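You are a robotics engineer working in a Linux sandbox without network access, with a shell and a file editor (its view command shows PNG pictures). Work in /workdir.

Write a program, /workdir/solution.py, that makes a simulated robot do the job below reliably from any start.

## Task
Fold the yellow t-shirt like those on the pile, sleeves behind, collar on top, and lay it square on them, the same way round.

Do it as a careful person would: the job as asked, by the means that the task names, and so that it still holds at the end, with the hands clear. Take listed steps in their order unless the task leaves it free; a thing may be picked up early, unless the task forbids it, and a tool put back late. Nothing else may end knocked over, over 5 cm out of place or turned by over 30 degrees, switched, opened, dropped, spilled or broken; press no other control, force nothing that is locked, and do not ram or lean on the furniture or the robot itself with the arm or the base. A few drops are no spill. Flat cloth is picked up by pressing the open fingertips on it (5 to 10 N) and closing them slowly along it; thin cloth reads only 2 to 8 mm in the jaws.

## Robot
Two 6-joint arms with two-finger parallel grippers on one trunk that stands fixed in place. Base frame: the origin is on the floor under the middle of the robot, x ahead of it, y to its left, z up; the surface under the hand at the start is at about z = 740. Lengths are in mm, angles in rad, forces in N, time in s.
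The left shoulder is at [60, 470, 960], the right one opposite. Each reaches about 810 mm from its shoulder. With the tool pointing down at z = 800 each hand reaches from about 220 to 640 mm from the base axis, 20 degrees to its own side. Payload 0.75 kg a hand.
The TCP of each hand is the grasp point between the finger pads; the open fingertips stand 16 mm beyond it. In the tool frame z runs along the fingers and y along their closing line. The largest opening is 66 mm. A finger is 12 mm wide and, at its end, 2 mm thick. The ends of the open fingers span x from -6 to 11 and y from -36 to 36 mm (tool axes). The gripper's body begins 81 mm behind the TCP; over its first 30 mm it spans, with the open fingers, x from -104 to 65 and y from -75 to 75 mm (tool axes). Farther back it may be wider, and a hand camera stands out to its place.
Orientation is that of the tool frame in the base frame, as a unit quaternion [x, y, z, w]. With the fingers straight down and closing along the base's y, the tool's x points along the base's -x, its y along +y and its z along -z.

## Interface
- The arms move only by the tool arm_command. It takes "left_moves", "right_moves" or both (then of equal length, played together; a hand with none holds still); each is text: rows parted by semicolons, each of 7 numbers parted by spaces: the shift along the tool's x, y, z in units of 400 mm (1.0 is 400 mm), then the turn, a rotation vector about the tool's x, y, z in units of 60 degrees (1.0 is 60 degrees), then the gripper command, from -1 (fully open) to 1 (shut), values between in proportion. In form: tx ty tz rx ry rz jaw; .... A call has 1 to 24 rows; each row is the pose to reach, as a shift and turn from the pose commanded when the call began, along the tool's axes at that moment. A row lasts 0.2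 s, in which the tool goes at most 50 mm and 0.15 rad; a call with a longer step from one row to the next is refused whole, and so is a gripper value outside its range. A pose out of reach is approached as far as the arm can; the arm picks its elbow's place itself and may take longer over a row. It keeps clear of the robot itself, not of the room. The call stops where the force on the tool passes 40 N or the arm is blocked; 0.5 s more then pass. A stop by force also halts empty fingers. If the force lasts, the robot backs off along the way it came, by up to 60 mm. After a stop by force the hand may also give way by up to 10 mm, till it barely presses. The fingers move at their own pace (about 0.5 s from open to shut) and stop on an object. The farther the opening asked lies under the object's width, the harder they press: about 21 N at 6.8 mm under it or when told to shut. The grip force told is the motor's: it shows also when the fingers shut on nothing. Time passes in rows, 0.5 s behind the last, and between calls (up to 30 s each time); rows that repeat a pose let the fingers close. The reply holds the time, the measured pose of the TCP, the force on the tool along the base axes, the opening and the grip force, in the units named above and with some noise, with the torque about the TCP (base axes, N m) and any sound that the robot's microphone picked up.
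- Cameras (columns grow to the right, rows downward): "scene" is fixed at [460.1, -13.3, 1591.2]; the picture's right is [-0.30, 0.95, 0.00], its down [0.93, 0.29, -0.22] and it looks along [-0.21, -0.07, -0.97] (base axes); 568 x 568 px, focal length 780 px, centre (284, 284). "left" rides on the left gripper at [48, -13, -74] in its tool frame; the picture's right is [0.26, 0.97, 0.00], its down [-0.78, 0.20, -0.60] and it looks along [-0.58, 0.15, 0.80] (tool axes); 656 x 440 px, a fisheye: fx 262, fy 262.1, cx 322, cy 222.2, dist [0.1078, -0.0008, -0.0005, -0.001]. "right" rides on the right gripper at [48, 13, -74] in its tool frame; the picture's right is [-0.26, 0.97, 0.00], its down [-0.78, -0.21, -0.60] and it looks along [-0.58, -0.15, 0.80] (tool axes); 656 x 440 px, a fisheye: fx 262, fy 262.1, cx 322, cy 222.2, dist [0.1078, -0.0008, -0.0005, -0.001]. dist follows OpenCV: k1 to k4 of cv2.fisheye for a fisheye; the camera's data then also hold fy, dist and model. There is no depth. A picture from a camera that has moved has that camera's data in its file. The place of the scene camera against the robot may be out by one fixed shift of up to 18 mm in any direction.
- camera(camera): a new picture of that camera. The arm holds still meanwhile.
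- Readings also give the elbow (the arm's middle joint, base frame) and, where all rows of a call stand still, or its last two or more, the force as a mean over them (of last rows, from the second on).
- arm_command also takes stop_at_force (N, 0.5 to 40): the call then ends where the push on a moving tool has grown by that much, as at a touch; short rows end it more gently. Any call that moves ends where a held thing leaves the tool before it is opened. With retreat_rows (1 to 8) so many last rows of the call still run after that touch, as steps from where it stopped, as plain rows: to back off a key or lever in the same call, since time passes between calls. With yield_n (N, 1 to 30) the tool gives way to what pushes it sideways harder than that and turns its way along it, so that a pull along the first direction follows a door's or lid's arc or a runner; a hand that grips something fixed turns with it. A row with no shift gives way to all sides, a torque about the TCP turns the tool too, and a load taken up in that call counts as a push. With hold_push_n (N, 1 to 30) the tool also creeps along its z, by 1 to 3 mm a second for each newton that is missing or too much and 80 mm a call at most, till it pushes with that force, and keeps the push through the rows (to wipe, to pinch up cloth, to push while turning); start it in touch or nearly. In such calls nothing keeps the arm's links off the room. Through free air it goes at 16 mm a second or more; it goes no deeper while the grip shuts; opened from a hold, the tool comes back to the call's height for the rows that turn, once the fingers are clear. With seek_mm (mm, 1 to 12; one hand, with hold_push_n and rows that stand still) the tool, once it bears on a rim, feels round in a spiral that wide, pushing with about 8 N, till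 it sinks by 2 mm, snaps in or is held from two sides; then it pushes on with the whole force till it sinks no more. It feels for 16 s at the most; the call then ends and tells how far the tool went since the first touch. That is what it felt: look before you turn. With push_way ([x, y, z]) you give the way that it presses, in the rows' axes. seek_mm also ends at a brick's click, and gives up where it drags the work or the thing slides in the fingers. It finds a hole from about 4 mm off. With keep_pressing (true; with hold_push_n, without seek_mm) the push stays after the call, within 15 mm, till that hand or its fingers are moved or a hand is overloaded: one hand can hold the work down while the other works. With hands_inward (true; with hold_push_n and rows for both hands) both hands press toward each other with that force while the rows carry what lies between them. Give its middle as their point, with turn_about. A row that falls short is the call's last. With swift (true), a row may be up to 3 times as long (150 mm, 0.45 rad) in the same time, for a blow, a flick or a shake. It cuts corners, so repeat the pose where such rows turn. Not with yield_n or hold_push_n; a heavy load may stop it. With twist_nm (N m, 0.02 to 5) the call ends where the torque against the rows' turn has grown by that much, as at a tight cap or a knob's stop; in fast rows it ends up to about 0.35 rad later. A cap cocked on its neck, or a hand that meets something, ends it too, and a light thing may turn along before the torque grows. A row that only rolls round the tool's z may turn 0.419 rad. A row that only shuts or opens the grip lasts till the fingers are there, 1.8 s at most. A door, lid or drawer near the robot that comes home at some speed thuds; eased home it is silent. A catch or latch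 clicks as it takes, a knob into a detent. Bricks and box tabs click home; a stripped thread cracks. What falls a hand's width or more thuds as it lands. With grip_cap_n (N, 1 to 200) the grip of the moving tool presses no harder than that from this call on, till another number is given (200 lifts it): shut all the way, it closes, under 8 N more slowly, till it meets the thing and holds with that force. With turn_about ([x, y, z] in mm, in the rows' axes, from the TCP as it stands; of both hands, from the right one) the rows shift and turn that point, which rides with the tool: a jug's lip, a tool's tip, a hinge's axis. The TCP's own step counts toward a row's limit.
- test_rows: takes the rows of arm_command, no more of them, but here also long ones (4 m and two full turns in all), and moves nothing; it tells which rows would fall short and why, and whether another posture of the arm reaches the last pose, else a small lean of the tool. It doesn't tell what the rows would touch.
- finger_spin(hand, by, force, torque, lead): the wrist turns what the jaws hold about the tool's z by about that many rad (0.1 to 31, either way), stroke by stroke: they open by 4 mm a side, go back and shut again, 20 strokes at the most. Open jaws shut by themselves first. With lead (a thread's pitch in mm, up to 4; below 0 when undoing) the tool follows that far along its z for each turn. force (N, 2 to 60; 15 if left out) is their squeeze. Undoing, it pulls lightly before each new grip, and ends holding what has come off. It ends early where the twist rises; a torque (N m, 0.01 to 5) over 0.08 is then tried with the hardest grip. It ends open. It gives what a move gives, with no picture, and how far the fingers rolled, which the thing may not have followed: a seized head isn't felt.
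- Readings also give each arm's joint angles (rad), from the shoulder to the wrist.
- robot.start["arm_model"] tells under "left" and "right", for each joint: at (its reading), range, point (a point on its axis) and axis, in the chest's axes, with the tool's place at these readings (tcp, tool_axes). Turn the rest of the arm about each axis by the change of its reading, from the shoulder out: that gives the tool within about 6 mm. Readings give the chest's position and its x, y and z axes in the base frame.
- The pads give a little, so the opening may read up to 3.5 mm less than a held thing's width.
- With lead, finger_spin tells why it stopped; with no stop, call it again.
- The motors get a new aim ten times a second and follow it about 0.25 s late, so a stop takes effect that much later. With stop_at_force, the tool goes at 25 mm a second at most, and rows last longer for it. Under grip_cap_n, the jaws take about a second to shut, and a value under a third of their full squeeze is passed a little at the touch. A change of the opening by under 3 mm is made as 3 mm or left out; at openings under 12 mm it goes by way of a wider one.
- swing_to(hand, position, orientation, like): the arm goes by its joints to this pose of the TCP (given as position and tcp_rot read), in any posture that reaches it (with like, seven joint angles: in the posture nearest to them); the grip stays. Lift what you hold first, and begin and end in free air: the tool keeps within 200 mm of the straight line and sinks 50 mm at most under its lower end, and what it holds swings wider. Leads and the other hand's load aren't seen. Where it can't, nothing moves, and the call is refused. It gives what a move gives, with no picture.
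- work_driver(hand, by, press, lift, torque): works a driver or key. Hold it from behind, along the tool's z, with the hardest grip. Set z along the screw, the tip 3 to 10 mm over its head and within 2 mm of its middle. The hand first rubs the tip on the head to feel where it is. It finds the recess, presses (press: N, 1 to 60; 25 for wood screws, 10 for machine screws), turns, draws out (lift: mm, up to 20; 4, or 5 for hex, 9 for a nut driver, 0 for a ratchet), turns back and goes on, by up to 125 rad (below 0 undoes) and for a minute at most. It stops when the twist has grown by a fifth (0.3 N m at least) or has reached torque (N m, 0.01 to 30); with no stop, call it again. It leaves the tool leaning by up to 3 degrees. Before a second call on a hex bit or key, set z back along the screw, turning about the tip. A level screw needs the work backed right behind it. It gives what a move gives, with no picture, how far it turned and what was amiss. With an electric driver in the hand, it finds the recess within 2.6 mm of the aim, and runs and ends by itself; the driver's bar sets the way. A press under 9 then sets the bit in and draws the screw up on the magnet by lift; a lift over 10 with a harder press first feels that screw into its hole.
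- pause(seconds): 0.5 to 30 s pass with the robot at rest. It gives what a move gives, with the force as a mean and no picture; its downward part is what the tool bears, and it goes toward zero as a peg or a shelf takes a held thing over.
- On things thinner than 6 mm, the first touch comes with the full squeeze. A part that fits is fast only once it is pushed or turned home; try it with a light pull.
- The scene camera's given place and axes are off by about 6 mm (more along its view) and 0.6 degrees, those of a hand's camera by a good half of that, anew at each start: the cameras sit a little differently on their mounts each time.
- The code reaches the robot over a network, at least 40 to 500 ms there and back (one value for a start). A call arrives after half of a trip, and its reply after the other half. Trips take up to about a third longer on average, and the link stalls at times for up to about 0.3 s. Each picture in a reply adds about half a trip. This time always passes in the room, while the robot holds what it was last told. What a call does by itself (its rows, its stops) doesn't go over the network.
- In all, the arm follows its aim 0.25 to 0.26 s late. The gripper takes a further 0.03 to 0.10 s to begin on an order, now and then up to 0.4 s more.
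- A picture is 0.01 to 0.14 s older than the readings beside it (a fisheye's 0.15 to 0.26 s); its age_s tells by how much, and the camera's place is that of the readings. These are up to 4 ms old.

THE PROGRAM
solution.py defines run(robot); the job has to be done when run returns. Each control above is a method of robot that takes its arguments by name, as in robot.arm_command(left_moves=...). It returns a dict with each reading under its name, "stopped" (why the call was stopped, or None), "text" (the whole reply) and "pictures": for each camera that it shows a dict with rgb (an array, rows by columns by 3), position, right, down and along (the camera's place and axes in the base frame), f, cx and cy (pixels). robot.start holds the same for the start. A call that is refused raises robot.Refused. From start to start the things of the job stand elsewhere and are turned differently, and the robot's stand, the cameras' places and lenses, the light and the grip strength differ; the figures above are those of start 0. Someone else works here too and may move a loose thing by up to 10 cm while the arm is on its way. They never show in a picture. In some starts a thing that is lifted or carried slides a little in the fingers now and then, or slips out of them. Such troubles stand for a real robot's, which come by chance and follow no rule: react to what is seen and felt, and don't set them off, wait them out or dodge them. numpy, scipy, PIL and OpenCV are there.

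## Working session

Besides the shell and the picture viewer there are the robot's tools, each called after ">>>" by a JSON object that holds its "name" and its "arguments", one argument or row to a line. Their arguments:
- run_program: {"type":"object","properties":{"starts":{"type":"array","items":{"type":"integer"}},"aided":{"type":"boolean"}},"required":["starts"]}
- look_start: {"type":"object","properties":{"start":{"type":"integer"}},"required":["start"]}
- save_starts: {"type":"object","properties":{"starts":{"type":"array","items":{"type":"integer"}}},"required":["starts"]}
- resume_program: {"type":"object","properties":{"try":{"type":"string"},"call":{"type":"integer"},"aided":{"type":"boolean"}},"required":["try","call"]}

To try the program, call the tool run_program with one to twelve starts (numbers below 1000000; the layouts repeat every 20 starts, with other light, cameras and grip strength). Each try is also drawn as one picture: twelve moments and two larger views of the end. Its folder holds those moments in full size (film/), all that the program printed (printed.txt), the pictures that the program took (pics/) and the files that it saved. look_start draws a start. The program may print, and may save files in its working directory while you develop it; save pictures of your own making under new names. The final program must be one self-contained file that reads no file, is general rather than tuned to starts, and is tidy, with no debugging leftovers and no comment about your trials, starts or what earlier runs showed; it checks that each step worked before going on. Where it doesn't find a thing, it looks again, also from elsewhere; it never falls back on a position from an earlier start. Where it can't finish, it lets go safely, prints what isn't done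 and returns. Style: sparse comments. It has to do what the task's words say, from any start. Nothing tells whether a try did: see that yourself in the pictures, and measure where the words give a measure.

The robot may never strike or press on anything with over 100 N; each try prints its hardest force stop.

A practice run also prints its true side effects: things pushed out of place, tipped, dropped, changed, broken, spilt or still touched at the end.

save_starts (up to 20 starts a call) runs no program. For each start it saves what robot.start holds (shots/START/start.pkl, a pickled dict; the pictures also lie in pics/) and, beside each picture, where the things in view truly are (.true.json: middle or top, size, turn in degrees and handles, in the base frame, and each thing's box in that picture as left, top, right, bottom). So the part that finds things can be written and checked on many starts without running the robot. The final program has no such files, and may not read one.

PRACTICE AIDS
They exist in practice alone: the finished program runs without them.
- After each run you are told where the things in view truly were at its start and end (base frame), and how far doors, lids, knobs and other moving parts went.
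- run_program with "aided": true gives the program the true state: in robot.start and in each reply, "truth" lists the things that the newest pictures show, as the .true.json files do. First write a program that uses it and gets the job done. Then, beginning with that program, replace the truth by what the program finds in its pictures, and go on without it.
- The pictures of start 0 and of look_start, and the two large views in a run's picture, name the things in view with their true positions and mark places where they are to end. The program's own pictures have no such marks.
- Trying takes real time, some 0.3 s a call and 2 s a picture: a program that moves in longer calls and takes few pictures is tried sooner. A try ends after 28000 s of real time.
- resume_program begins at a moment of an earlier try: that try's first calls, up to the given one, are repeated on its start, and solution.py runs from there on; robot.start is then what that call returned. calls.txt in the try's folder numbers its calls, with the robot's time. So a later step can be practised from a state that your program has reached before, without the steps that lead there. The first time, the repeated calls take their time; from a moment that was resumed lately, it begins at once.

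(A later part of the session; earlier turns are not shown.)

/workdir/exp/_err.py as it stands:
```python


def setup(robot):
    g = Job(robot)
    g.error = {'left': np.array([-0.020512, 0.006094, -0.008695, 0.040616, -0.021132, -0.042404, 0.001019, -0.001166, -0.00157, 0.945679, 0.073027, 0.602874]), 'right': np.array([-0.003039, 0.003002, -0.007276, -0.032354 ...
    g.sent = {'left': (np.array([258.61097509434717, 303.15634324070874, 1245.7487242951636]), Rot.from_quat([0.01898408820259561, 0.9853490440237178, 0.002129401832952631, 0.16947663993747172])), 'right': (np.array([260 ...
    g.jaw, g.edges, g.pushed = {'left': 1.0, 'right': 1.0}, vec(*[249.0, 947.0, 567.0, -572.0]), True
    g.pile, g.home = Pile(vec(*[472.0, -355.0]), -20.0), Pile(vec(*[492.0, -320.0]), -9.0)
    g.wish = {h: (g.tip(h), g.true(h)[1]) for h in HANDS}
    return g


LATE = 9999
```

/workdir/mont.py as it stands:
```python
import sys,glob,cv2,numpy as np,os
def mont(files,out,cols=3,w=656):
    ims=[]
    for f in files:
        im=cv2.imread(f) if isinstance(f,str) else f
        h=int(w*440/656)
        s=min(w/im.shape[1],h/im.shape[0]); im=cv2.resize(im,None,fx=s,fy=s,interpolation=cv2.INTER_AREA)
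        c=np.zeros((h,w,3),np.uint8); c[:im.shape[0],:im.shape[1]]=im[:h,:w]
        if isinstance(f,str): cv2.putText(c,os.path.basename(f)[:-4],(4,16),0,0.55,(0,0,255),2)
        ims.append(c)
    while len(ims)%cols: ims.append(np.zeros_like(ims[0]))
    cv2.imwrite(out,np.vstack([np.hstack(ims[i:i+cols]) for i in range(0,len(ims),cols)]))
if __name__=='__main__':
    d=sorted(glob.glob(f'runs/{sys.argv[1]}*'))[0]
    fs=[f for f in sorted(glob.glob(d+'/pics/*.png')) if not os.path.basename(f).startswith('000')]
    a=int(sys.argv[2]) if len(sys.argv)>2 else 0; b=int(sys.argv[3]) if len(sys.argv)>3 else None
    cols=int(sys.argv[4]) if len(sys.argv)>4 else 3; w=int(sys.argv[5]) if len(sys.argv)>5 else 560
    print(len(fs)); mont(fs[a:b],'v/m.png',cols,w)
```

```bash
cd /workdir && cat src/f_hands.py src/g_pile.py
```

```text
# ---------------------------------------------------------------- handling cloth

SIGHTS = [((380, 330, 1215), 90, 20), ((300, 380, 1235), 70, 15), ((430, 300, 1135), 90, 15), ((450, 430, 1035), 90, 0), ((450, 430, 1035), 0, 0),
          ((350, 250, 920), 0, 0), ((550, 200, 920), 30, 20), ((450, 200, 985), 30, 10), ((300, 200, 1135), 30, 10), ((260, 300, 1235), 0, 10)]
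TRAILS = {'left': vec((335, -100, 1325), (405, 185, 1195), (445, 355, 1030), (470, 495, 930)),
          'right': vec((290, 135, 1325), (505, -45, 1195), (640, -155, 1030), (745, -240, 930))}
CHEST = 255.0


def pinchable(h, xy):
    return xy[0] > CHEST and grip_pose(h, at(xy, TABLE)) is not None


def outermost(h, mask, tips, origin, by):
    """A point this far inside the cloth from the tip farthest from origin that the hand can pinch, or None."""
    spots = (inside(mask, tip, by) for tip in tips[np.argsort(-norm(tips - origin))])
    return next((spot for spot in spots if pinchable(h, spot)), None)


def drawn_in(h, spot, most):
    """The spot, or the nearest one toward the hand's shoulder that it can pinch, or None."""
    spots = (spot - back * polar(heading(h, spot)) for back in np.arange(0.0, most + 1, 6.0))
    return next((spot for spot in spots if pinchable(h, spot)), None)


def within_reach(h, tip):
    p = tip - TIP * at(polar(heading(h, tip)), 0.0)
    return tip[0] >= CHEST - 25 and norm(leaned(h, p, aim(heading(h, tip)))[0] - p) < 1.0


class Hands(Arms):
    def __init__(self, robot):
        super().__init__(robot)
        self.facing = {}

    def calibrate(self):
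        views = []
        for (x, y, z), yaw, tilt in SIGHTS:
            self.must({h: (vec(x, y * SIDE[h], z), aim(-yaw * SIDE[h], tilt), SHUT) for h in HANDS}, rest=1)
            views += [self.view(h) for h in HANDS]
        self.error, self.edges, miss = calibrate(views)
        log('edges', self.edges.round(), np.degrees(np.percentile(miss, [50, 90])).round(2), len(miss))  #dev

    def survey(self, right=-130.0, left=300.0):
        """Pictures of the table from the free hands, which stand at these y."""
        y, views = {'left': left, 'right': right}, []
        hands = [h for h in HANDS if h not in self.facing]
        for x, z, tilt in (({'left': 270, 'right': 250}, {'left': 1190, 'right': 1150}, -3), (dict.fromkeys(HANDS, 270), dict.fromkeys(HANDS, 1235), 22)):
            self.must({h: (vec(x[h], y[h], z[h]), aim(0, tilt), SHUT) for h in hands}, step=49, rest=1)
            views += [self.view(h) for h in hands]
        return views

    def rise(self, h):
        """Lift a hand that was left low down."""
        x, y, z = self.wish[h][0]
        if z < TABLE + 120:
            self.must({h: (vec(max(x, CHEST), y, TABLE + 150),)})

    def together(self, way, **options):
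        self.must({h: [point[h] for point in way] for h in way[0]}, **options)

    def pinch(self, spots, opening=34.0, level=TABLE):
        """spots: for each hand a place and the bearing that the pinched ridge should have (or None, or an orientation)."""
        ways, tips, give, jaw = {}, {}, {}, jaw_for(opening)
        mark(*[xy for xy, _ in spots.values() if xy is not None])  #dev
        for h, (xy, facing) in spots.items():
            r = facing if xy is None or isinstance(facing, Rot) else grip_pose(h, at(xy, level), facing)
            if r is None:
                raise Trouble('a place on the cloth is out of reach')
            # The soft joints give more, and let the tips creep outward, the farther the arm reaches.
            give[h] = (norm(xy - shoulder(h)[:2]) / 500) ** 1.4
            tips[h] = at(xy - 8 * polar(heading(h, xy)), level)
            ways[h] = [(tips[h] + 130 * UP, r, jaw), (tips[h] + 30 * UP,)]
        for h in HANDS:
            if h not in spots and h not in self.facing:
                ways[h] = [(vec(280, 440 * SIDE[h], 1190), aim(0, 10)), ()]
        self.must(ways)
        self.facing.update({h: bearing(self.wish[h][1].apply((0, 1, 0))) - 90 for h in spots})
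        hands, more = list(spots), 0.0

        def pressed(h, depth):
            return tips[h] - depth * UP - at(0.15 * max(depth, 0) * polar(heading(h, tips[h])), 0.0)

        for last in (False, True):
            done = self.go({h: [(pressed(h, depth), None, jaw) for depth in (-16, -5, 4 * give[h], 8 * give[h], 11 * give[h] + min(more, 0))] for h in hands}, rest=1)
            if done:
                say(self, 'down')  #dev
                force = {h: max(self.now[h + '_contact_force'][2], 0.7 * norm(self.now[h + '_contact_force'])) for h in hands}
                deeper = {h: np.clip((16 - force[h]) * give[h], -3.0, 14.0) + more for h in hands}
                done = self.go({h: [(pressed(h, 11 * give[h] + deeper[h] * part - ease), None, jaw + (SHUT - jaw) * share) for part, ease, share in
                                    ((0.5, 0, 0), (1, 0, 0), (1, -1.5, 0), (1, -3, 0.35), (1, -1.5, 0.7), (1, 0, 1), (1, 1.5, 1), (1, 3, 1))] for h in hands})
                say(self, 'pinched')  #dev
            hands, more = [h for h in hands if not done or self.width(h) < 1.7], 4.0 if done else -5.0
            if last or not hands:
                break
            self.must({h: [(tips[h] + up * UP, None, jaw_for(max(14, self.width(h)))) for up in (2, 2, 30)] + [(None, None, jaw)] for h in hands})
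        self.check_hold()

    def check_hold(self):
        if not all(self.holds(h) for h in self.facing):
            raise Trouble('the fingers hold nothing')

    def release(self, hands, opening=24.0):
        self.must({h: [(self.wish[h][0] + dz * UP, None, jaw_for(opening)) for dz in (0, 2, 40, 130)] for h in hands})
        for h in hands:
            self.facing.pop(h, None)

    def let_go(self):
        """Put down whatever is held, in the middle of the table, and bring both hands to rest."""
        keeper = next((h for h in self.facing if self.holds(h)), None)
        for h in sorted(HANDS, key=lambda h: h == keeper):
            if h == keeper:
                high, low = vec(420, 80, 1290), vec(420, 80 + 60 * SIDE[h], TABLE + 90)
                self.go({h: [(at(self.wish[h][0], 1100), aim(-45 * SIDE[h], 10)), (high,), (low,)]})
            x, y, z = self.wish[h][0]
            self.go({h: [(None, None, jaw_for(45 if h == keeper else 24)), (), (vec(x, y, max(z + 40, TABLE + 220)),)]})
            self.rest(h, vec(300, 400 * SIDE[h], 1150), aim(0, 10))
        self.facing = {}

    def span(self):
        return norm(self.tip('left') - self.tip('right'))

    def trail(self, h, lead=None):
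        """Let the cloth hang free from one hand, then draw it out over the table, with what lay at the bearing lead in front."""
        top, *way = TRAILS[h]
        facing = -45.0 * SIDE[h] if lead is None else self.facing[h] + bearing(way[-1] - top) - lead
        self.facing[h] = np.clip(wrap(facing + 35 * SIDE[h]), -115, 115) - 35 * SIDE[h]
        self.must({h: [((self.wish[h][0] + top) / 2 + 80 * UP, aim(self.facing[h])), (top,)]}, rest=2)
        say(self, 'hangs')  #dev
        self.check_hold()
        self.must({h: [(point,) for point in way]})
        self.check_hold()

    def lay(self, end, angle, toward, depth, span=None):
        """Hang the cloth between both hands and draw it flat toward the robot (-1) or away from it (1).

        The right hand ends at end, the left one at the bearing angle from it. Without span, the hands part till the cloth is taut.
        """
        turn = wrap(angle - bearing(self.tip('left') - self.tip('right')))
        r = {h: aim(np.clip(wrap(self.facing[h] + turn + 45 * SIDE[h]), -100, 100) - 45 * SIDE[h]) for h in HANDS}

        def place(h, back, up, span):
            return at(end - back * toward * polar(angle - 90) + (h == 'left') * span * polar(angle), TABLE + up)

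        def pair(back, up, span):
            return {h: (place(h, min(back, room[h], min(room.values()) + 60), up, span), r[h]) for h in HANDS}

        slack, top, full = min(self.span(), span or 520.0), depth + 35, depth + 50
        room = {h: next((back for back in np.arange(full, 200, -5.0) if within_reach(h, place(h, back, top, span or 560.0))), 200.0) for h in HANDS}
        hang = pair(full, top, slack)
        self.together([{h: (self.wish[h][0] + 70 * UP,) for h in HANDS},
                       {h: (at((self.wish[h][0] + hang[h][0]) / 2, TABLE + 0.85 * depth), r[h]) for h in HANDS}, hang])
        if span is None:
            span, pull = slack, 0.0
            while span < 560 and pull < 13:
                span += 30
                self.must(pair(full, top, span))
                pull = (self.lag('left') - self.lag('right'))[:2] @ polar(angle)
                log('   span', round(span), 'lag', round(pull), self.width('left'), self.width('right'))  #dev
            span -= 1.5 * max(pull, 0.0)
        low = min(top, room['right'] + 5)
        down = [pair(full, top, span)] * 3 + [pair(full, low, span), pair(full - 110, low - 110, span)]
        # A flap that stays up in the first hanging is left lying by the second lift.
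        first = down + [pair(100, 85, span)] * 2 + down[:2:-1] if toward < 0 else []
        self.together(first + down + [pair(40, 24, span), pair(12, 12, span), pair(0, 8, span - 18)])
        say(self, f'laid {span:.0f} room {list(room.values())}')  #dev
        self.check_hold()
        self.release(HANDS)


# ---------------------------------------------------------------- the pile

PILE_HALF = vec(122.0, 107.0)
PILE_TOP = TABLE + 41
SQUARE = vec((1, 1), (1, -1), (-1, -1), (-1, 1))


class Pile(Pose):
    """Its middle and the bearing of its collar. Its sides are numbered by the quarter turns from that to their inward normal."""

    def corners(self, margin=0.0):
        return np.array([self.place(*corner) for corner in SQUARE * (PILE_HALF + margin)])

    def solid(self):
        return np.array([at(corner, z) for corner in self.corners(14.0) for z in (TABLE, PILE_TOP + 4)])

    def beside(self, side, offset, gap):
        return Pose(self.place(8.0, 0.0), self.angle + 90 * side).place(-PILE_HALF[side % 2] - gap, offset)

    def pushed(self, side, offset, slant, length):
        """Where a push on a side leaves the pile; it turns by how far the push passes its middle."""
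        turn = -np.degrees((offset + PILE_HALF[side % 2] * slant) * length / 98.0 ** 2)
        chord = length * np.sinc(turn / 360)
        return Pile(Pose(self.middle, self.angle + 90 * side + turn / 2).place(chord, chord * slant), self.angle + turn)


def find_pile(views):
    mask, printed = from_above(views, PILE_TOP - 10)
    for part in blobs(mask, 30000):
        middle, angle, length, width = rectangle(part)
        if 208 < length < 250 and 190 < width < 235 and part.sum() * CELL ** 2 > 0.88 * length * width and (part & printed).sum() > 80:
            # The print lies toward the end away from the collar.
            collar = bearing(middle - GRID[part & printed].mean(0))
            return fit_pile(mask, Pile(middle, collar + wrap(angle - collar, 90.0)))[0]
    return None


def fit_pile(mask, guess):
    """The pile near guess whose edges follow the mask's rim best, and the share of them that does."""
    field, edge = Field(mask, CORNER, CELL), along(SQUARE * (PILE_HALF - (9, 3)), 8.0)
    edge = edge[(np.abs(edge) < PILE_HALF - 30).any(1)]

    def misses(x):
        return field(x[:2] + edge @ frame(x[2]))

    fits = [optimize.least_squares(misses, vec(*guess.place(*shift), guess.angle + turn), loss='cauchy', f_scale=5.0, x_scale=(2, 2, 1))
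            for shift in (vec(0, 0), *(30 * SQUARE)) for turn in (-15, 0, 15)]
    best = min(fits, key=lambda fit: fit.cost)
    return Pile(best.x[:2], guess.angle + wrap(best.x[2] - guess.angle, 90.0)), (np.abs(best.fun) < 12).mean()


def push_cost(pile, push, edges, shirt):
    """What speaks against a push, in mm. shirt: gives the distance from the shirt."""
    side, offset, slant, length = push
    cost = 14 + 0.03 * length + 20 * slant ** 2 + 0.3 * over(np.abs(offset + 115 * slant), 50)
    for share in (0.0, 0.5, 1.0):
        lies = pile.pushed(side, offset, slant, share * length)
        tips = lies.beside(side, offset, 6 if share == 0.5 else 32)
        arm, (x, y) = tips - shoulder('right')[:2], lies.middle.T
        reach = 590 + 45 * over((arm * polar(lies.angle + 90 * side)).sum(-1) / norm(arm), 0)
        cost += 3 * (over(norm(arm), reach) + over(210, norm(arm)) + over(CHEST, tips[:, 0]) + over(45, shirt(tips)))
        if share:
            cost += 3 * (over(max(edges[0] + 125, 385), x) + over(x, 505) + over(edges[3] + 125, y))
            cost += sum(over(20, shirt(lies.place(*p))) for p in along(SQUARE * PILE_HALF, 76.34))
    return np.where(length > 0, cost, 0.0)


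def plan_push(pile, wrong, edges, shirt, rng):
    """The first of up to three pushes after which the pile lies least wrong, by a random search."""
    n = 12000
    low, high = vec(-55, -0.35, -200)[:, None], vec(55, 0.35, 380)[:, None]
    sides, numbers = rng.integers(4, size=(3, n)), rng.uniform(low, high, (3, 3, n))
    for spread in (0.2, 0.15, 0.1, 0.07, 0.04, 0.02, 0.01):
        lies, cost, lengths = pile, 0.0, np.maximum(numbers[:, 2], vec(15, 0, 0)[:, None])
        pushes = [(sides[k], *numbers[k, :2], lengths[k]) for k in range(3)]
        for push in pushes:
            cost = cost + push_cost(lies, push, edges, shirt)
            lies = lies.pushed(*push)
        cost += wrong(lies) + over(40, lengths[0]) * lengths[1:].any(0)
        best = np.argsort(cost)[:n // 30]
        sides, numbers = (np.tile(a[..., best], 30) for a in (sides, numbers))
        numbers[..., len(best):] += spread * (high - low) * rng.normal(size=(3, 3, n - len(best)))
        numbers = np.clip(numbers, low, high)
    log('   plan', [np.round([v[best[0]] for v in p], 2).tolist() for p in pushes if p[3][best[0]]], round(cost[best[0]]))  #dev
    return [values[best[0]] for values in pushes[0]]


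def push_way(pile, side, offset, slant, length):
    """The way of the right hand's open fingertips for a push."""
    steps = [(0, 36, 150), (0, 32, 8), *((share, 6, 12) for share in np.linspace(0, 1, 7)), (1, 26, 16), (1, 34, 150)]
    lies = [pile.pushed(side, offset, slant, share * length) for share, _, _ in steps]
    points = [(at(lie.beside(side, offset, gap), TABLE + up), lie.angle + 90 * side) for lie, (_, gap, up) in zip(lies, steps)]
    back = abs(wrap(points[5][1] - heading('right', points[5][0]))) > 90
    for lean in (14, 8, 2, -4):
        way = [(p, aim(angle + 180, -lean) if back else aim(angle, lean), OPEN) for p, angle in points]
        if all(reaches('right', p - r.apply(TIP * UP), r.apply(UP)) and p[0] - 230 * r.apply(UP)[0] > 212 for p, r, _ in way[1:-1]):
            break
    return way


class Table(Hands):
    """Keeps track of the pile, and slides it."""

    def __init__(self, robot):
        super().__init__(robot)
        self.pile = self.home = None
        self.pushed = self.loaded = False

    def find_pile(self):
        for y in (-300, -130, -480, 0):
            self.note_pile(find_pile(self.survey(y)))
            if self.pile:
                log('pile', self.pile.middle.round(), round(self.pile.angle))  #dev
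                return
        raise Trouble('the pile is not to be seen')

    def note_pile(self, pile):
        """Until the robot has pushed it, the pile belongs wherever it is found."""
        self.pile = pile
        if not self.pushed:
            self.home = pile

    def follow_pile(self, views):
        pile = find_pile(views)
        if pile and 30 < norm(pile.middle - self.pile.middle) < 160:
            log('PILE MOVED', pile.middle.round(), round(pile.angle))  #dev
            self.note_pile(pile)

    def see_pile(self, expected):
        """Measure the pile from above it (with the shirt on it, the outline of both); returns the pictures."""
        for y in (min(expected.middle[1] - 30, -130), expected.middle[1] + 100):
            views = self.survey(y)
            mask, _ = from_above(views, PILE_TOP + (10 if self.loaded else -10))
            pile, fit = fit_pile(mask, expected)
            record(self, 'pile', views, mask, PILE_TOP - 10 + 20 * self.loaded)  #dev
            mark(pile.corners())  #dev
            say(self, f'pile {pile.middle.round()} {pile.angle:.0f} fit {fit:.2f} expected {expected.middle.round()} {expected.angle:.0f}')  #dev
            say_pile(self)  #dev
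            pile = pile if fit > 0.5 else find_pile(views)
            if pile:
                self.note_pile(pile)
                return views
        raise Trouble('the pile is not to be seen')

    def slide_pile(self, wrong, shirt=None):
        """Push the pile until wrong(pile), in mm, is small, keeping clear of the mask shirt."""
        gap = (lambda pts: 999.0) if shirt is None else Field(shirt, CORNER, CELL)
        for attempt in range(8):
            if wrong(self.pile) < 14 + attempt:
                return
            push = plan_push(self.pile, wrong, self.edges, gap, np.random.default_rng(attempt))
            way, expected, self.pushed = push_way(self.pile, *push), self.pile, True
            if self.go({'right': way[:2]}, step=49):
                expected = self.pile.pushed(*push)
                self.go({'right': way[2:]}, step=28)
            self.rise('right')
            self.see_pile(expected)
        if wrong(self.pile) > 28:
            raise Trouble('the pile does not slide to its place')

    def return_pile(self):
        self.slide_pile(lambda pile: 0.7 * np.hypot(norm(pile.middle - self.home.middle), 1.2 * wrap(pile.angle - self.home.angle)))
```

```bash
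cd /workdir && cat dev.py recs.py fin.py mkres.py build.py
```

```text
import time, pickle
T0 = time.time()
KNOWN = {'arm_model', 'stopped', 'text', 'truth', 'pictures', 'clock', 'chest position', 'chest axes'} | {h + k for h in HANDS for k in ('_position', '_tcp_rot', '_contact_force', '_mean force', '_moment', '_grip_width', '_grip_force', '_joint angles', '_elbow', " joints allow a turn about the tool's z of")}
np.set_printoptions(linewidth=200, suppress=True, legacy='1.25')
RECORDS = []


def log(*a):
    with open('log.txt', 'a') as f:
        print(*a, file=f)


def note_sent(g):
    with open('sent.pkl', 'ab') as f:
        pickle.dump((g.now['clock'], {h: (p, r.as_quat()) for h, (p, r) in g.sent.items()}, dict(g.jaw)), f)


def note_reply(g):
    odd = {k: v for k, v in g.now.items() if k not in KNOWN and v and k != 'stops so far'}
    if odd or g.now['stopped']:
        log('   ODD', str(g.now['stopped'])[:90], str(odd)[:200])
        if g.now['stopped']:
            say(g, 'stop')
            log('      joints', g.now['left_joint angles'], g.now['right_joint angles'], g.now['left_moment'], g.now['right_moment'])


def truth_of(g, name='yellow t-shirt'):
    return [t for t in g.now.get('truth', []) if t['name'] == name]


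def say(g, tag=''):
    s = f"[{g.now['clock']:.1f} {time.time()-T0:.0f}s] {tag}"
    for h in HANDS:
        f = g.now.get(h + '_mean force', g.now[h + '_contact_force'])
        s += f" | {h[0]} {np.round(g.tip(h)).astype(int)} d{np.round(-g.lag(h)).astype(int)} F{np.round(f).astype(int)} w{g.width(h)}"
    log(s)
    for t in truth_of(g):
        log('     own', np.array(t['own_corners']).astype(int).tolist(), 'neck', np.array(t['neck']).astype(int).tolist(), 'open', t['lies_open'], 'top', t['top_z'])


def record(g, tag, views, mask, z=744.0, **extra):
    acc, n = np.zeros((*GRID.shape[:2], 3), np.float32), np.zeros(GRID.shape[:2], np.float32)
    for v in views:
        px = np.float32(v.pixel(np.dstack([GRID, np.full(GRID.shape[:2], z)])))
        w = cv2.remap(np.float32(v.clear), px, None, cv2.INTER_LINEAR) / (1 + (norm(GRID - v.at[:2]) / 300) ** 8)
        acc += cv2.remap(v.rgb, px, None, cv2.INTER_LINEAR) * w[..., None]
        n += w
    RECORDS.append(dict(tag=tag, clock=g.now['clock'], mask=mask, rgb=np.uint8(acc / (n[..., None] + 1e-12)), truth=g.now.get('truth', []),
                        views=[{k: x for k, x in v.__dict__.items() if k not in ("cloth", "clear", "shown")} for v in views], error=g.error, marks=[], **extra))
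    flush()


def mark(*pts):
    if RECORDS:
        RECORDS[-1]['marks'] += [np.array(p) for p in pts]
        flush()


def flush():
    with open(f'rec{len(RECORDS) - 1:03d}.pkl', 'wb') as f:
        pickle.dump(RECORDS[-1], f)


def variant():
    import os
    for k in range(99):
        try:
            os.mkdir(f'/workdir/v/claim{k}')
            return k
        except FileExistsError:
            pass


LATE = 380


def late(g):
    return g.now['clock'] > LATE


def stop_if_late(g, more=0):
    if g.now['clock'] > LATE + more:
        raise Trouble('late')


def say_pile(g):
    T = sorted(SEEN.get('pile', []), key=lambda t: -t['centre'][2])
    if T:
        top = Pose(vec(*T[0]['centre'][:2]), wrap(T[0]['yaw'] + 90))
        log('      true pile', top.middle, round(top.angle), 'lower', top.own(vec(*T[-1]['centre'][:2])).round(), round(wrap(T[-1]['yaw'] - T[0]['yaw'])))
        for t in SEEN.get('shirt', []):
            log('      on pile: corners', top.own(np.array(t['corners'])[:, :2]).round().astype(int).tolist(), 'own', top.own(np.array(t['own_corners'])[:, :2]).round().astype(int).tolist(), 'neck', top.own(vec(*t['neck'][:2])).round(), 'top', t['top_z']) if g.loaded else None
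    SEEN.clear()


SEEN = {}


def view(self, h):
    reply = self.robot.camera(camera=h)
    for key, name in (('pile', 'folded yellow t-shirt'), ('shirt', 'yellow t-shirt')):
        found = [t for t in reply.get('truth', []) if t['name'] == name]
        if found:
            SEEN[key] = found
    return View(reply['pictures'][h], h, self.read(h)).correct(self.error[h])


Arms.view = view
import sys,glob,pickle,cv2,numpy as np,os
X=(130,850); Y=(-330,650)
def cell(p): return (int((Y[1]-p[1])/3),int((X[1]-p[0])/3))
def draw(r,title='',k=1.0,X=X,Y=Y,truth=True):
    i0,i1=int((X[0]-120)/3),int((X[1]-120)/3); j0,j1=int((Y[0]+780)/3),int((Y[1]+780)/3)
    im=r['rgb'][i0:i1,j0:j1][::-1,::-1,::-1].copy(); m=r['mask'][i0:i1,j0:j1][::-1,::-1].astype(np.uint8)
    im=cv2.resize(im,None,fx=k,fy=k,interpolation=cv2.INTER_CUBIC if k>1 else cv2.INTER_AREA)
    f=lambda p:(int(((780+0)*0+(-780+3*(j1-1))-p[1])/3*k+k/2),int(((120+3*(i1-1))-p[0])/3*k+k/2))
    cs=cv2.findContours(cv2.resize(m,None,fx=k,fy=k,interpolation=cv2.INTER_NEAREST),cv2.RETR_EXTERNAL,cv2.CHAIN_APPROX_NONE)[0]
    cv2.drawContours(im,cs,-1,(0,120,0),1)
    for t in r['truth'] if truth else []:
        if t['name']=='yellow t-shirt':
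            for n,p in zip('HHSSN',t['own_corners']+[t['neck']]): cv2.putText(im,n,(f(p)[0]-4,f(p)[1]+4),0,0.4,(255,0,0),1)
    for p in r['marks']:
        if p.ndim==1: cv2.drawMarker(im,f(p),(0,0,255),cv2.MARKER_TILTED_CROSS,8,2)
        else: cv2.polylines(im,[np.int32([f(q) for q in p])],True,(255,0,255),1)
    cv2.putText(im,title+' '+r['tag'],(3,13),0,0.45,(0,255,255),1)
    return im
def load(d): return [pickle.load(open(f,'rb')) for f in sorted(glob.glob(d+'/rec*.pkl'))]
def sheet(ims,cols,out='v/m.png'):
    ims=list(ims)
    while len(ims)%cols: ims.append(np.zeros_like(ims[0]))
    cv2.imwrite(out,np.vstack([np.hstack(ims[i:i+cols]) for i in range(0,len(ims),cols)]))
if __name__=='__main__':
    # recs.py RUN starts(comma|all) tags(comma|all) cols scale
    run,starts,tags,cols,k=sys.argv[1],sys.argv[2],sys.argv[3],int(sys.argv[4]),float(sys.argv[5])
    ds=sorted(glob.glob(f'runs/{run}_*')) if starts=='all' else [glob.glob(f'runs/{run}_start{s}')[0] for s in starts.split(',')]
    ims=[]
    for d in ds:
        R=load(d)
        for i,r in enumerate(R):
            if tags=='all' or r['tag'] in tags.split(',') or (tags=='last' and i==len(R)-1): ims.append(draw(r,f"{d.split('start')[-1]}:{i}",k))
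    print(len(ims)); sheet(ims,cols)
import sys
from tools import *
import recs
from ends import top,rect_on
# fin.py RUN [starts]: half fold, packet on pile right after laying, and at the end (top views, pile frame)
run=sys.argv[1]; want=sys.argv[2].split(',') if len(sys.argv)>2 else None
ims=[]
for d in sorted(glob.glob(f'runs/{run}_*'),key=lambda d:int(d.split('start')[-1])):
    n=d.split('start')[-1]
    if want and n not in want: continue
    R=recs.load(d); tags=[r['tag'] for r in R]
    laid=[float(l[1:].split()[0]) for l in open(d+'/log.txt') if '] laid [' in l]
    if not laid: continue
    i=min(i for i,r in enumerate(R) if r['clock']>laid[-1]); j=max([k for k in range(i) if tags[k]=='pile'] or [i]); h=max(k for k in range(i) if tags[k]=='half')
    pose=lambda q:(q.mean(0),bearing(q[0]-q[3]))
    m=R[h]['marks']; c=GRID[R[h]['mask']].mean(0)
    row=[top(R[h],c,-45,748,half=260,s=1.25*260/175),rect_on(top(R[i],*pose(R[j]['marks'][0]),797))]
    if len(sys.argv)<=3: row.append(rect_on(top(R[-1],*pose(R[-1]['marks'][0]),797)))
    cv2.putText(row[0],n,(3,15),0,0.5,(255,255,0),1); ims+=row
recs.sheet(ims,6 if len(ims)>3 else 3)
# mkres.py RUN_start call : writes exp/_err.py with calibration, commanded poses, pile and edges for a resume
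import sys,pickle,glob,re,numpy as np
d=f'/workdir/runs/{sys.argv[1]}'; call=int(sys.argv[2])
t=[float(l.split()[1]) for l in open(d+'/calls.txt') if l.split()[0]==str(call)][0]
r=pickle.load(open(sorted(glob.glob(d+'/rec*.pkl'))[0],'rb'))
f=open(d+'/sent.pkl','rb'); S=[]
try:
    while 1: S.append(pickle.load(f))
except EOFError: pass
s=[x for x in S if x[0]<=t+0.06][-1]; print('call',call,'t',t,'sent at',s[0])
L=open(d+'/log.txt').read().splitlines()
nums=lambda x:[float(v) for v in re.findall(r'-?\d+\.?\d*',x)]
edges=nums([l for l in L if l.startswith('edges')][0])[:4]; home=pile=nums([l for l in L if l.startswith('pile [')][0])
for l in L:
    m=re.match(r'\[([\d.]+) \d+s\] pile (\[[^\]]*\] -?\d+)',l)
    if m and float(m[1])<=t: pile=nums(m[2])
open('/workdir/exp/_err.py','w').write(f'''

def setup(robot):
    g = Job(robot)
    g.error = {{{', '.join(f"'{h}': np.array({[round(float(x),6) for x in e]})" for h,e in r['error'].items())}}}
    g.sent = {{{', '.join(f"'{h}': (np.array({p.tolist()}), Rot.from_quat({q.tolist()}))" for h,(p,q) in s[1].items())}}}
    g.jaw, g.edges, g.pushed = {s[2]}, vec(*{edges}), True
    g.pile, g.home = Pile(vec(*{pile[:2]}), {pile[2]}), Pile(vec(*{home[:2]}), {home[2]})
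    g.wish = {{h: (g.tip(h), g.true(h)[1]) for h in HANDS}}
    return g


LATE = 9999
''')
import sys,glob,re
# build.py final | build.py dev [exp file]
parts=[open(f).read() for f in sorted(glob.glob('/workdir/src/[a-z]_*.py'))]
s=''.join(parts)
if sys.argv[1]=='final':
    s=''.join(l for l in s.splitlines(True) if not l.rstrip().endswith('#dev'))
else:
    s+=open('/workdir/dev.py').read()
    for f in sys.argv[2:]: s+=open(f).read()
open('/workdir/solution.py','w').write(s)
print(len(s.splitlines()),'lines')
```

```bash
cd /workdir && python recs.py 053 all half 5 1.0; cat ends.py | head -40; cat t13.py; cat tools.py
```

```text
16
import sys
from tools import *
import recs
# ends.py RUN: strip, pile before, pile with shirt (magnified top views), for each start
def top(r,c,ang,z,half=175,s=1.25,which=None):
    V=views_of(r); n=int(2*half/s)
    a,b=np.meshgrid(np.linspace(half,-half,n),np.linspace(half,-half,n),indexing='ij')
    P=c+np.dstack([a,b])@frame(ang); acc=np.zeros((n,n,3),np.float32); W=np.zeros((n,n),np.float32)
    for v in V:
        px=np.float32(v.pixel(np.dstack([P,np.full((n,n),z)])))
        w=cv2.remap(np.float32(v.clear),px,None,cv2.INTER_LINEAR)/(1+(norm(P-v.at[:2])/200)**10)
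        acc+=cv2.remap(v.rgb,px,None,cv2.INTER_CUBIC)*w[...,None]; W+=w
    im=acc/(W[...,None]+1e-12); im=np.uint8(np.clip(im*200/np.percentile(im[...,0],90),0,255))[:,:,::-1].copy()
    return im
def rect_on(im,half=175,s=1.25,col=(255,0,0)):
    cv2.rectangle(im,(int((half-107.5)/s),int((half-122)/s)),(int((half+107.5)/s),int((half+122)/s)),col,1); return im
if __name__=='__main__':
    ims=[]
    for d in sorted(glob.glob(f'runs/{sys.argv[1]}_*'),key=lambda d:int(d.split('start')[-1])):
        R=recs.load(d); tags=[r['tag'] for r in R]
        loaded=[i for i,r in enumerate(R) if r['tag']=='pile' and r.get('loaded', i>0 and 'strip' in tags[:i] and r['clock']-R[i-1]['clock']>17)]
        if not loaded: continue
        i=loaded[0]; j=max(k for k in range(i) if tags[k]=='pile') if 'pile' in tags[:i] else i
        q=R[j]['marks'][0]; c=q.mean(0); ang=bearing(q[0]-q[3])
        im=rect_on(top(R[i],c,ang,797)); cv2.putText(im,d.split('start')[-1],(3,15),0,0.5,(255,255,0),1); ims.append(im)
    recs.sheet(ims,5)
from tools import *
import recs
from ends import top
# t13.py name:idx ... : magnified top views of flat states
ims=[]
for a in sys.argv[1:]:
    n,i=a.split(':'); run,st=n.split('.'); r=pickle.load(open(f'runs/{run}_start{st}/rec{int(i):03d}.pkl','rb'))
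    im=top(r,GRID[r['mask']].mean(0),-90,744,half=290,s=1.5); cv2.putText(im,a,(3,15),0,0.5,(255,255,0),1); ims.append(im)
recs.sheet(ims,4)
import json,glob,cv2,numpy as np,pickle,os,sys
np.set_printoptions(linewidth=200,suppress=True,legacy='1.25')
def log(*a): pass
def mark(*a): pass
for _f in sorted(glob.glob('/workdir/src/[a-y]_*.py')): exec(compile(open(_f).read(),_f,'exec'))
from mont import mont
def ortho(v,z=741,x=(100,900),y=(-800,700),s=2.0,grid=True):
    X,Y=np.meshgrid(np.arange(x[1],x[0],-s),np.arange(y[1],y[0],-s),indexing='ij')
    px=v.pixel(np.stack([X,Y,np.full_like(X,z)],-1)).astype(np.float32)
    im=cv2.remap(v.rgb,px[...,0],px[...,1],cv2.INTER_LINEAR)[:,:,::-1].copy()
    if grid:
        for a in range(int(np.ceil(x[0]/100))*100,int(x[1]),100):
            for b in range(int(np.ceil(y[0]/100))*100,int(y[1]),100):
                cv2.circle(im,(int((y[1]-b)/s),int((x[1]-a)/s)),2 if b==0 or a==400 else 1,(0,0,255),-1)
    return im
def load(png):
    d=json.load(open(png[:-4]+'.json')); d['rgb']=cv2.imread(png)[:,:,::-1]
    h='left' if 'left' in os.path.basename(png) else 'right'; s=SIDE[h]
    A=Rot.from_matrix(np.array([d['right'],d['down'],d['along']]).T)
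    M=Rot.from_matrix(np.array([[0.257*s,0.966,0],[-0.778,0.207*s,-0.596],[-0.576,0.153*s,0.803]]).T)
    R=A*M.inv(); p=np.array(d['position'])-R.apply([48.4,-13.3*s,-73.7])
    return View(d,h,(p,R))
def views_of(r):
    out=[]
    for d in r['views']:
        v=View.__new__(View); v.__dict__.update(d)
        v.cloth=yellow(v.rgb); v.clear=clear_of_fingers(v)
        red=cv2.GaussianBlur(v.rgb[...,0],(0,0),1.0)
        dark=ndimage.binary_opening((red<0.3*np.percentile(red[v.clear],85))&~v.cloth,iterations=2)
        v.shown=np.uint8(v.clear&~ndimage.binary_dilation(dark,iterations=3)); out.append(v)
    return out
```

View /workdir/v/m.png

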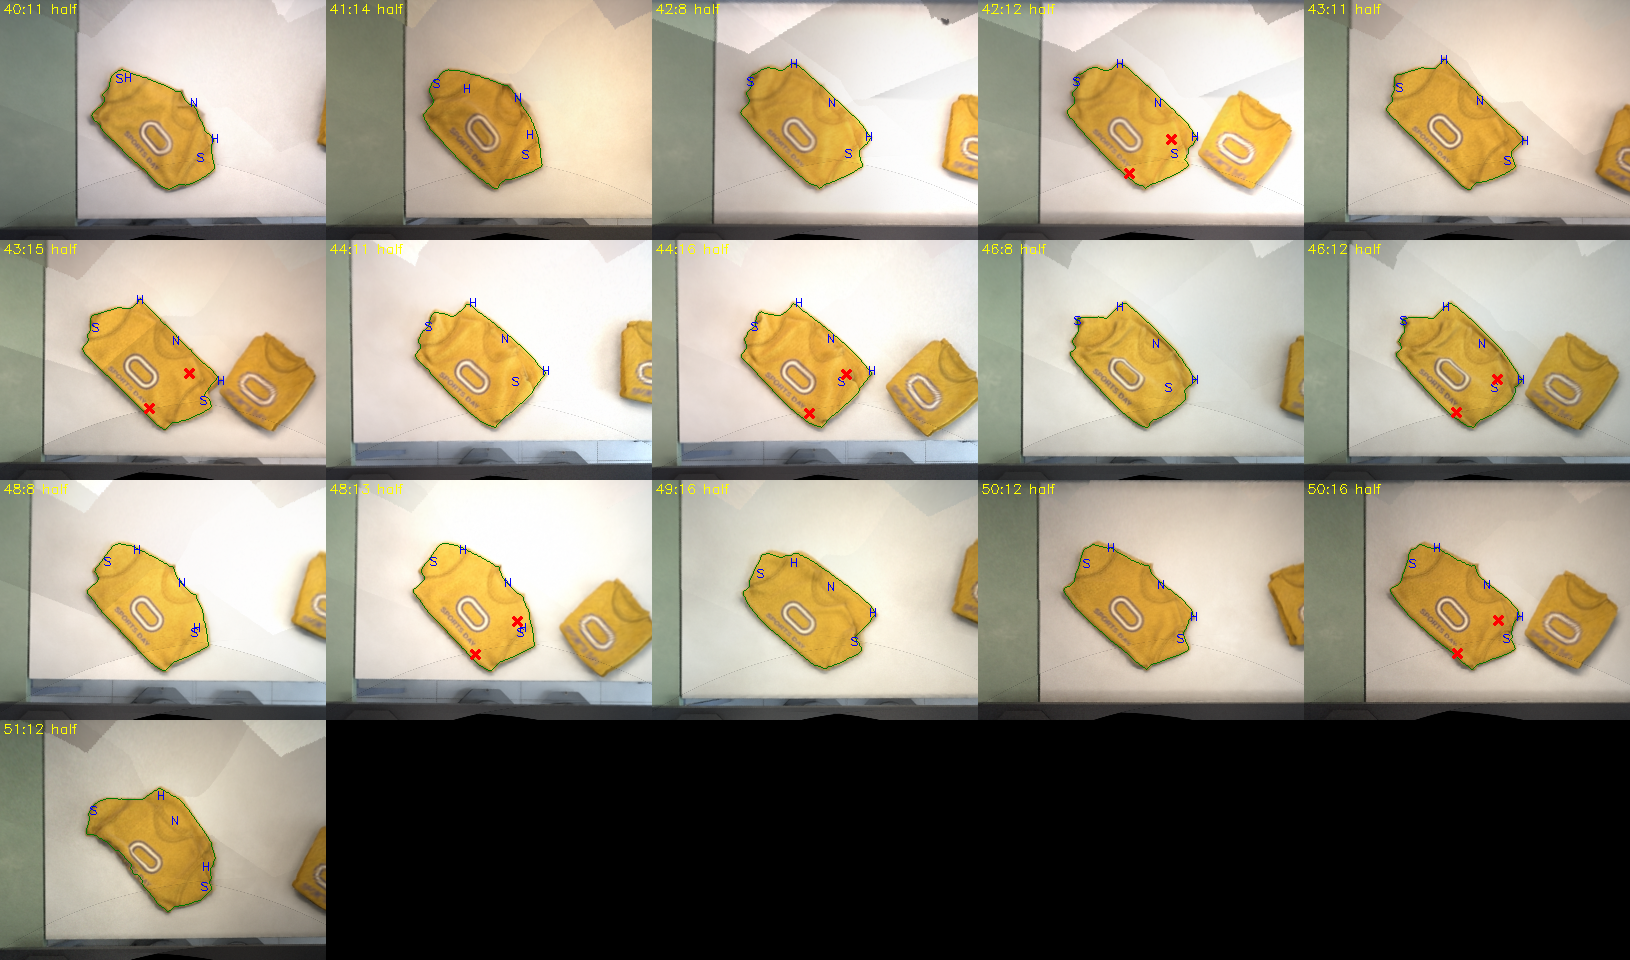

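```bash
cd /workdir && python t13.py 053.40:10 053.41:13 053.49:15 053.51:11 053.40:11 053.41:14 053.49:16 053.51:12 053.42:7 053.43:10 053.44:10 053.46:7 && cp v/m.png v/m1.png; grep -B8 -A3 "halved" runs/053_start51/log.txt | cut -c1-220 | head -40
```

```text
[322.7 2442s] down | l [604  67 747] d[ 7 -4 24] F[-10  10  14] w33.7 | r [303  62 742] d[ 3  5 16] F[-5 -8 10] w34.3
     own [[539, 317, 744], [282, 293, 745], [333, -71, 741], [696, -9, 744]] neck [462, -144, 742] open 0.83 top 762.0
[325.0 2462s] pinched | l [605  62 748] d[ 7 -9 24] F[-2  0 13] w1.3 | r [305  66 741] d[ 6  8 19] F[ 8 13 14] w4.6
     own [[539, 317, 743], [280, 291, 744], [333, -54, 741], [698, -3, 744]] neck [458, -135, 742] open 0.82 top 762.0
[328.9 2519s] down | l [606  66 747] d[ 8 -5 24] F[-7  6 14] w33.3 | r [305  65 741] d[ 6  8 19] F[-3 -5 10] w4.3
     own [[539, 317, 743], [280, 291, 744], [332, -54, 741], [693, -4, 744]] neck [456, -137, 742] open 0.81 top 762.0
[331.4 2559s] pinched | l [606  59 748] d[  8 -12  28] F[-2  2 14] w2.3 | r [305  66 741] d[ 6  8 19] F[-3 -3 11] w4.3
     own [[539, 317, 743], [280, 291, 744], [332, -54, 741], [697, -2, 745]] neck [457, -135, 742] open 0.81 top 762.0
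[339.9 2616s] halved | l [503 373 748] d[ 2  0 -2] F[ 9 -4 -1] w2.0 | r [293 159 756] d[5 0 6] F[-2 -3  3] w3.3
     own [[621, 164, 742], [409, 30, 742], [348, 34, 741], [574, 367, 741]] neck [546, 125, 746] open 0.5 top 771.0
[347.0 2635s] look 12 half area 86 | l [ 271  298 1235] d[ 0 -2  0] F[ 4 -6 11] w0.0 | r [ 270 -130 1226] d[ 0  0 -8] F[ 0  0 -4] w0.0
     own [[621, 164, 742], [409, 30, 742], [348, 33, 741], [577, 365, 741]] neck [547, 124, 746] open 0.5 top 771.0
   ring [437. 215.] -39 share 1.00 collar [136.  -4.] 0.056
   edge 0.012
   half? -40 back [-76. -60. -41.] front [177. 200. 191.] near [-178. -217. -194.] far [187. 217. 166.]
TROUBLE the shirt is not halved evenly
   SWING [1.1, 2.7, -1.7] | right_moment: [-0.07, 0.14, -0.01] | right_grip_width: 0.0 | right_grip_force: 24.0 | right_joint angles: [1.215, 0.199, 0.0, 0.714, -0.436, 2.025, 0.984] | right_elbow: [100.9, -360.0, 1242.0
   SWING e: [4.3, 2.9, 6.0] | right_moment: [-0.12, 0.12, -0.08] | right_grip_width: 24.1 | right_grip_force: 0.2 | right_joint angles: [0.34, -0.396, 0.0, 1.635, -0.091, 1.772, 0.302] | right_elbow: [3.0, -490.1, 1259.8
[359.0 2650s] look 13 open area 87 | l [ 266  298 1233] d[-4 -2 -2] F[ 4 -5  9] w0.0 | r [ 269 -126 1224] d[ -1   4 -10] F[ 1  0 -4] w0.0
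```

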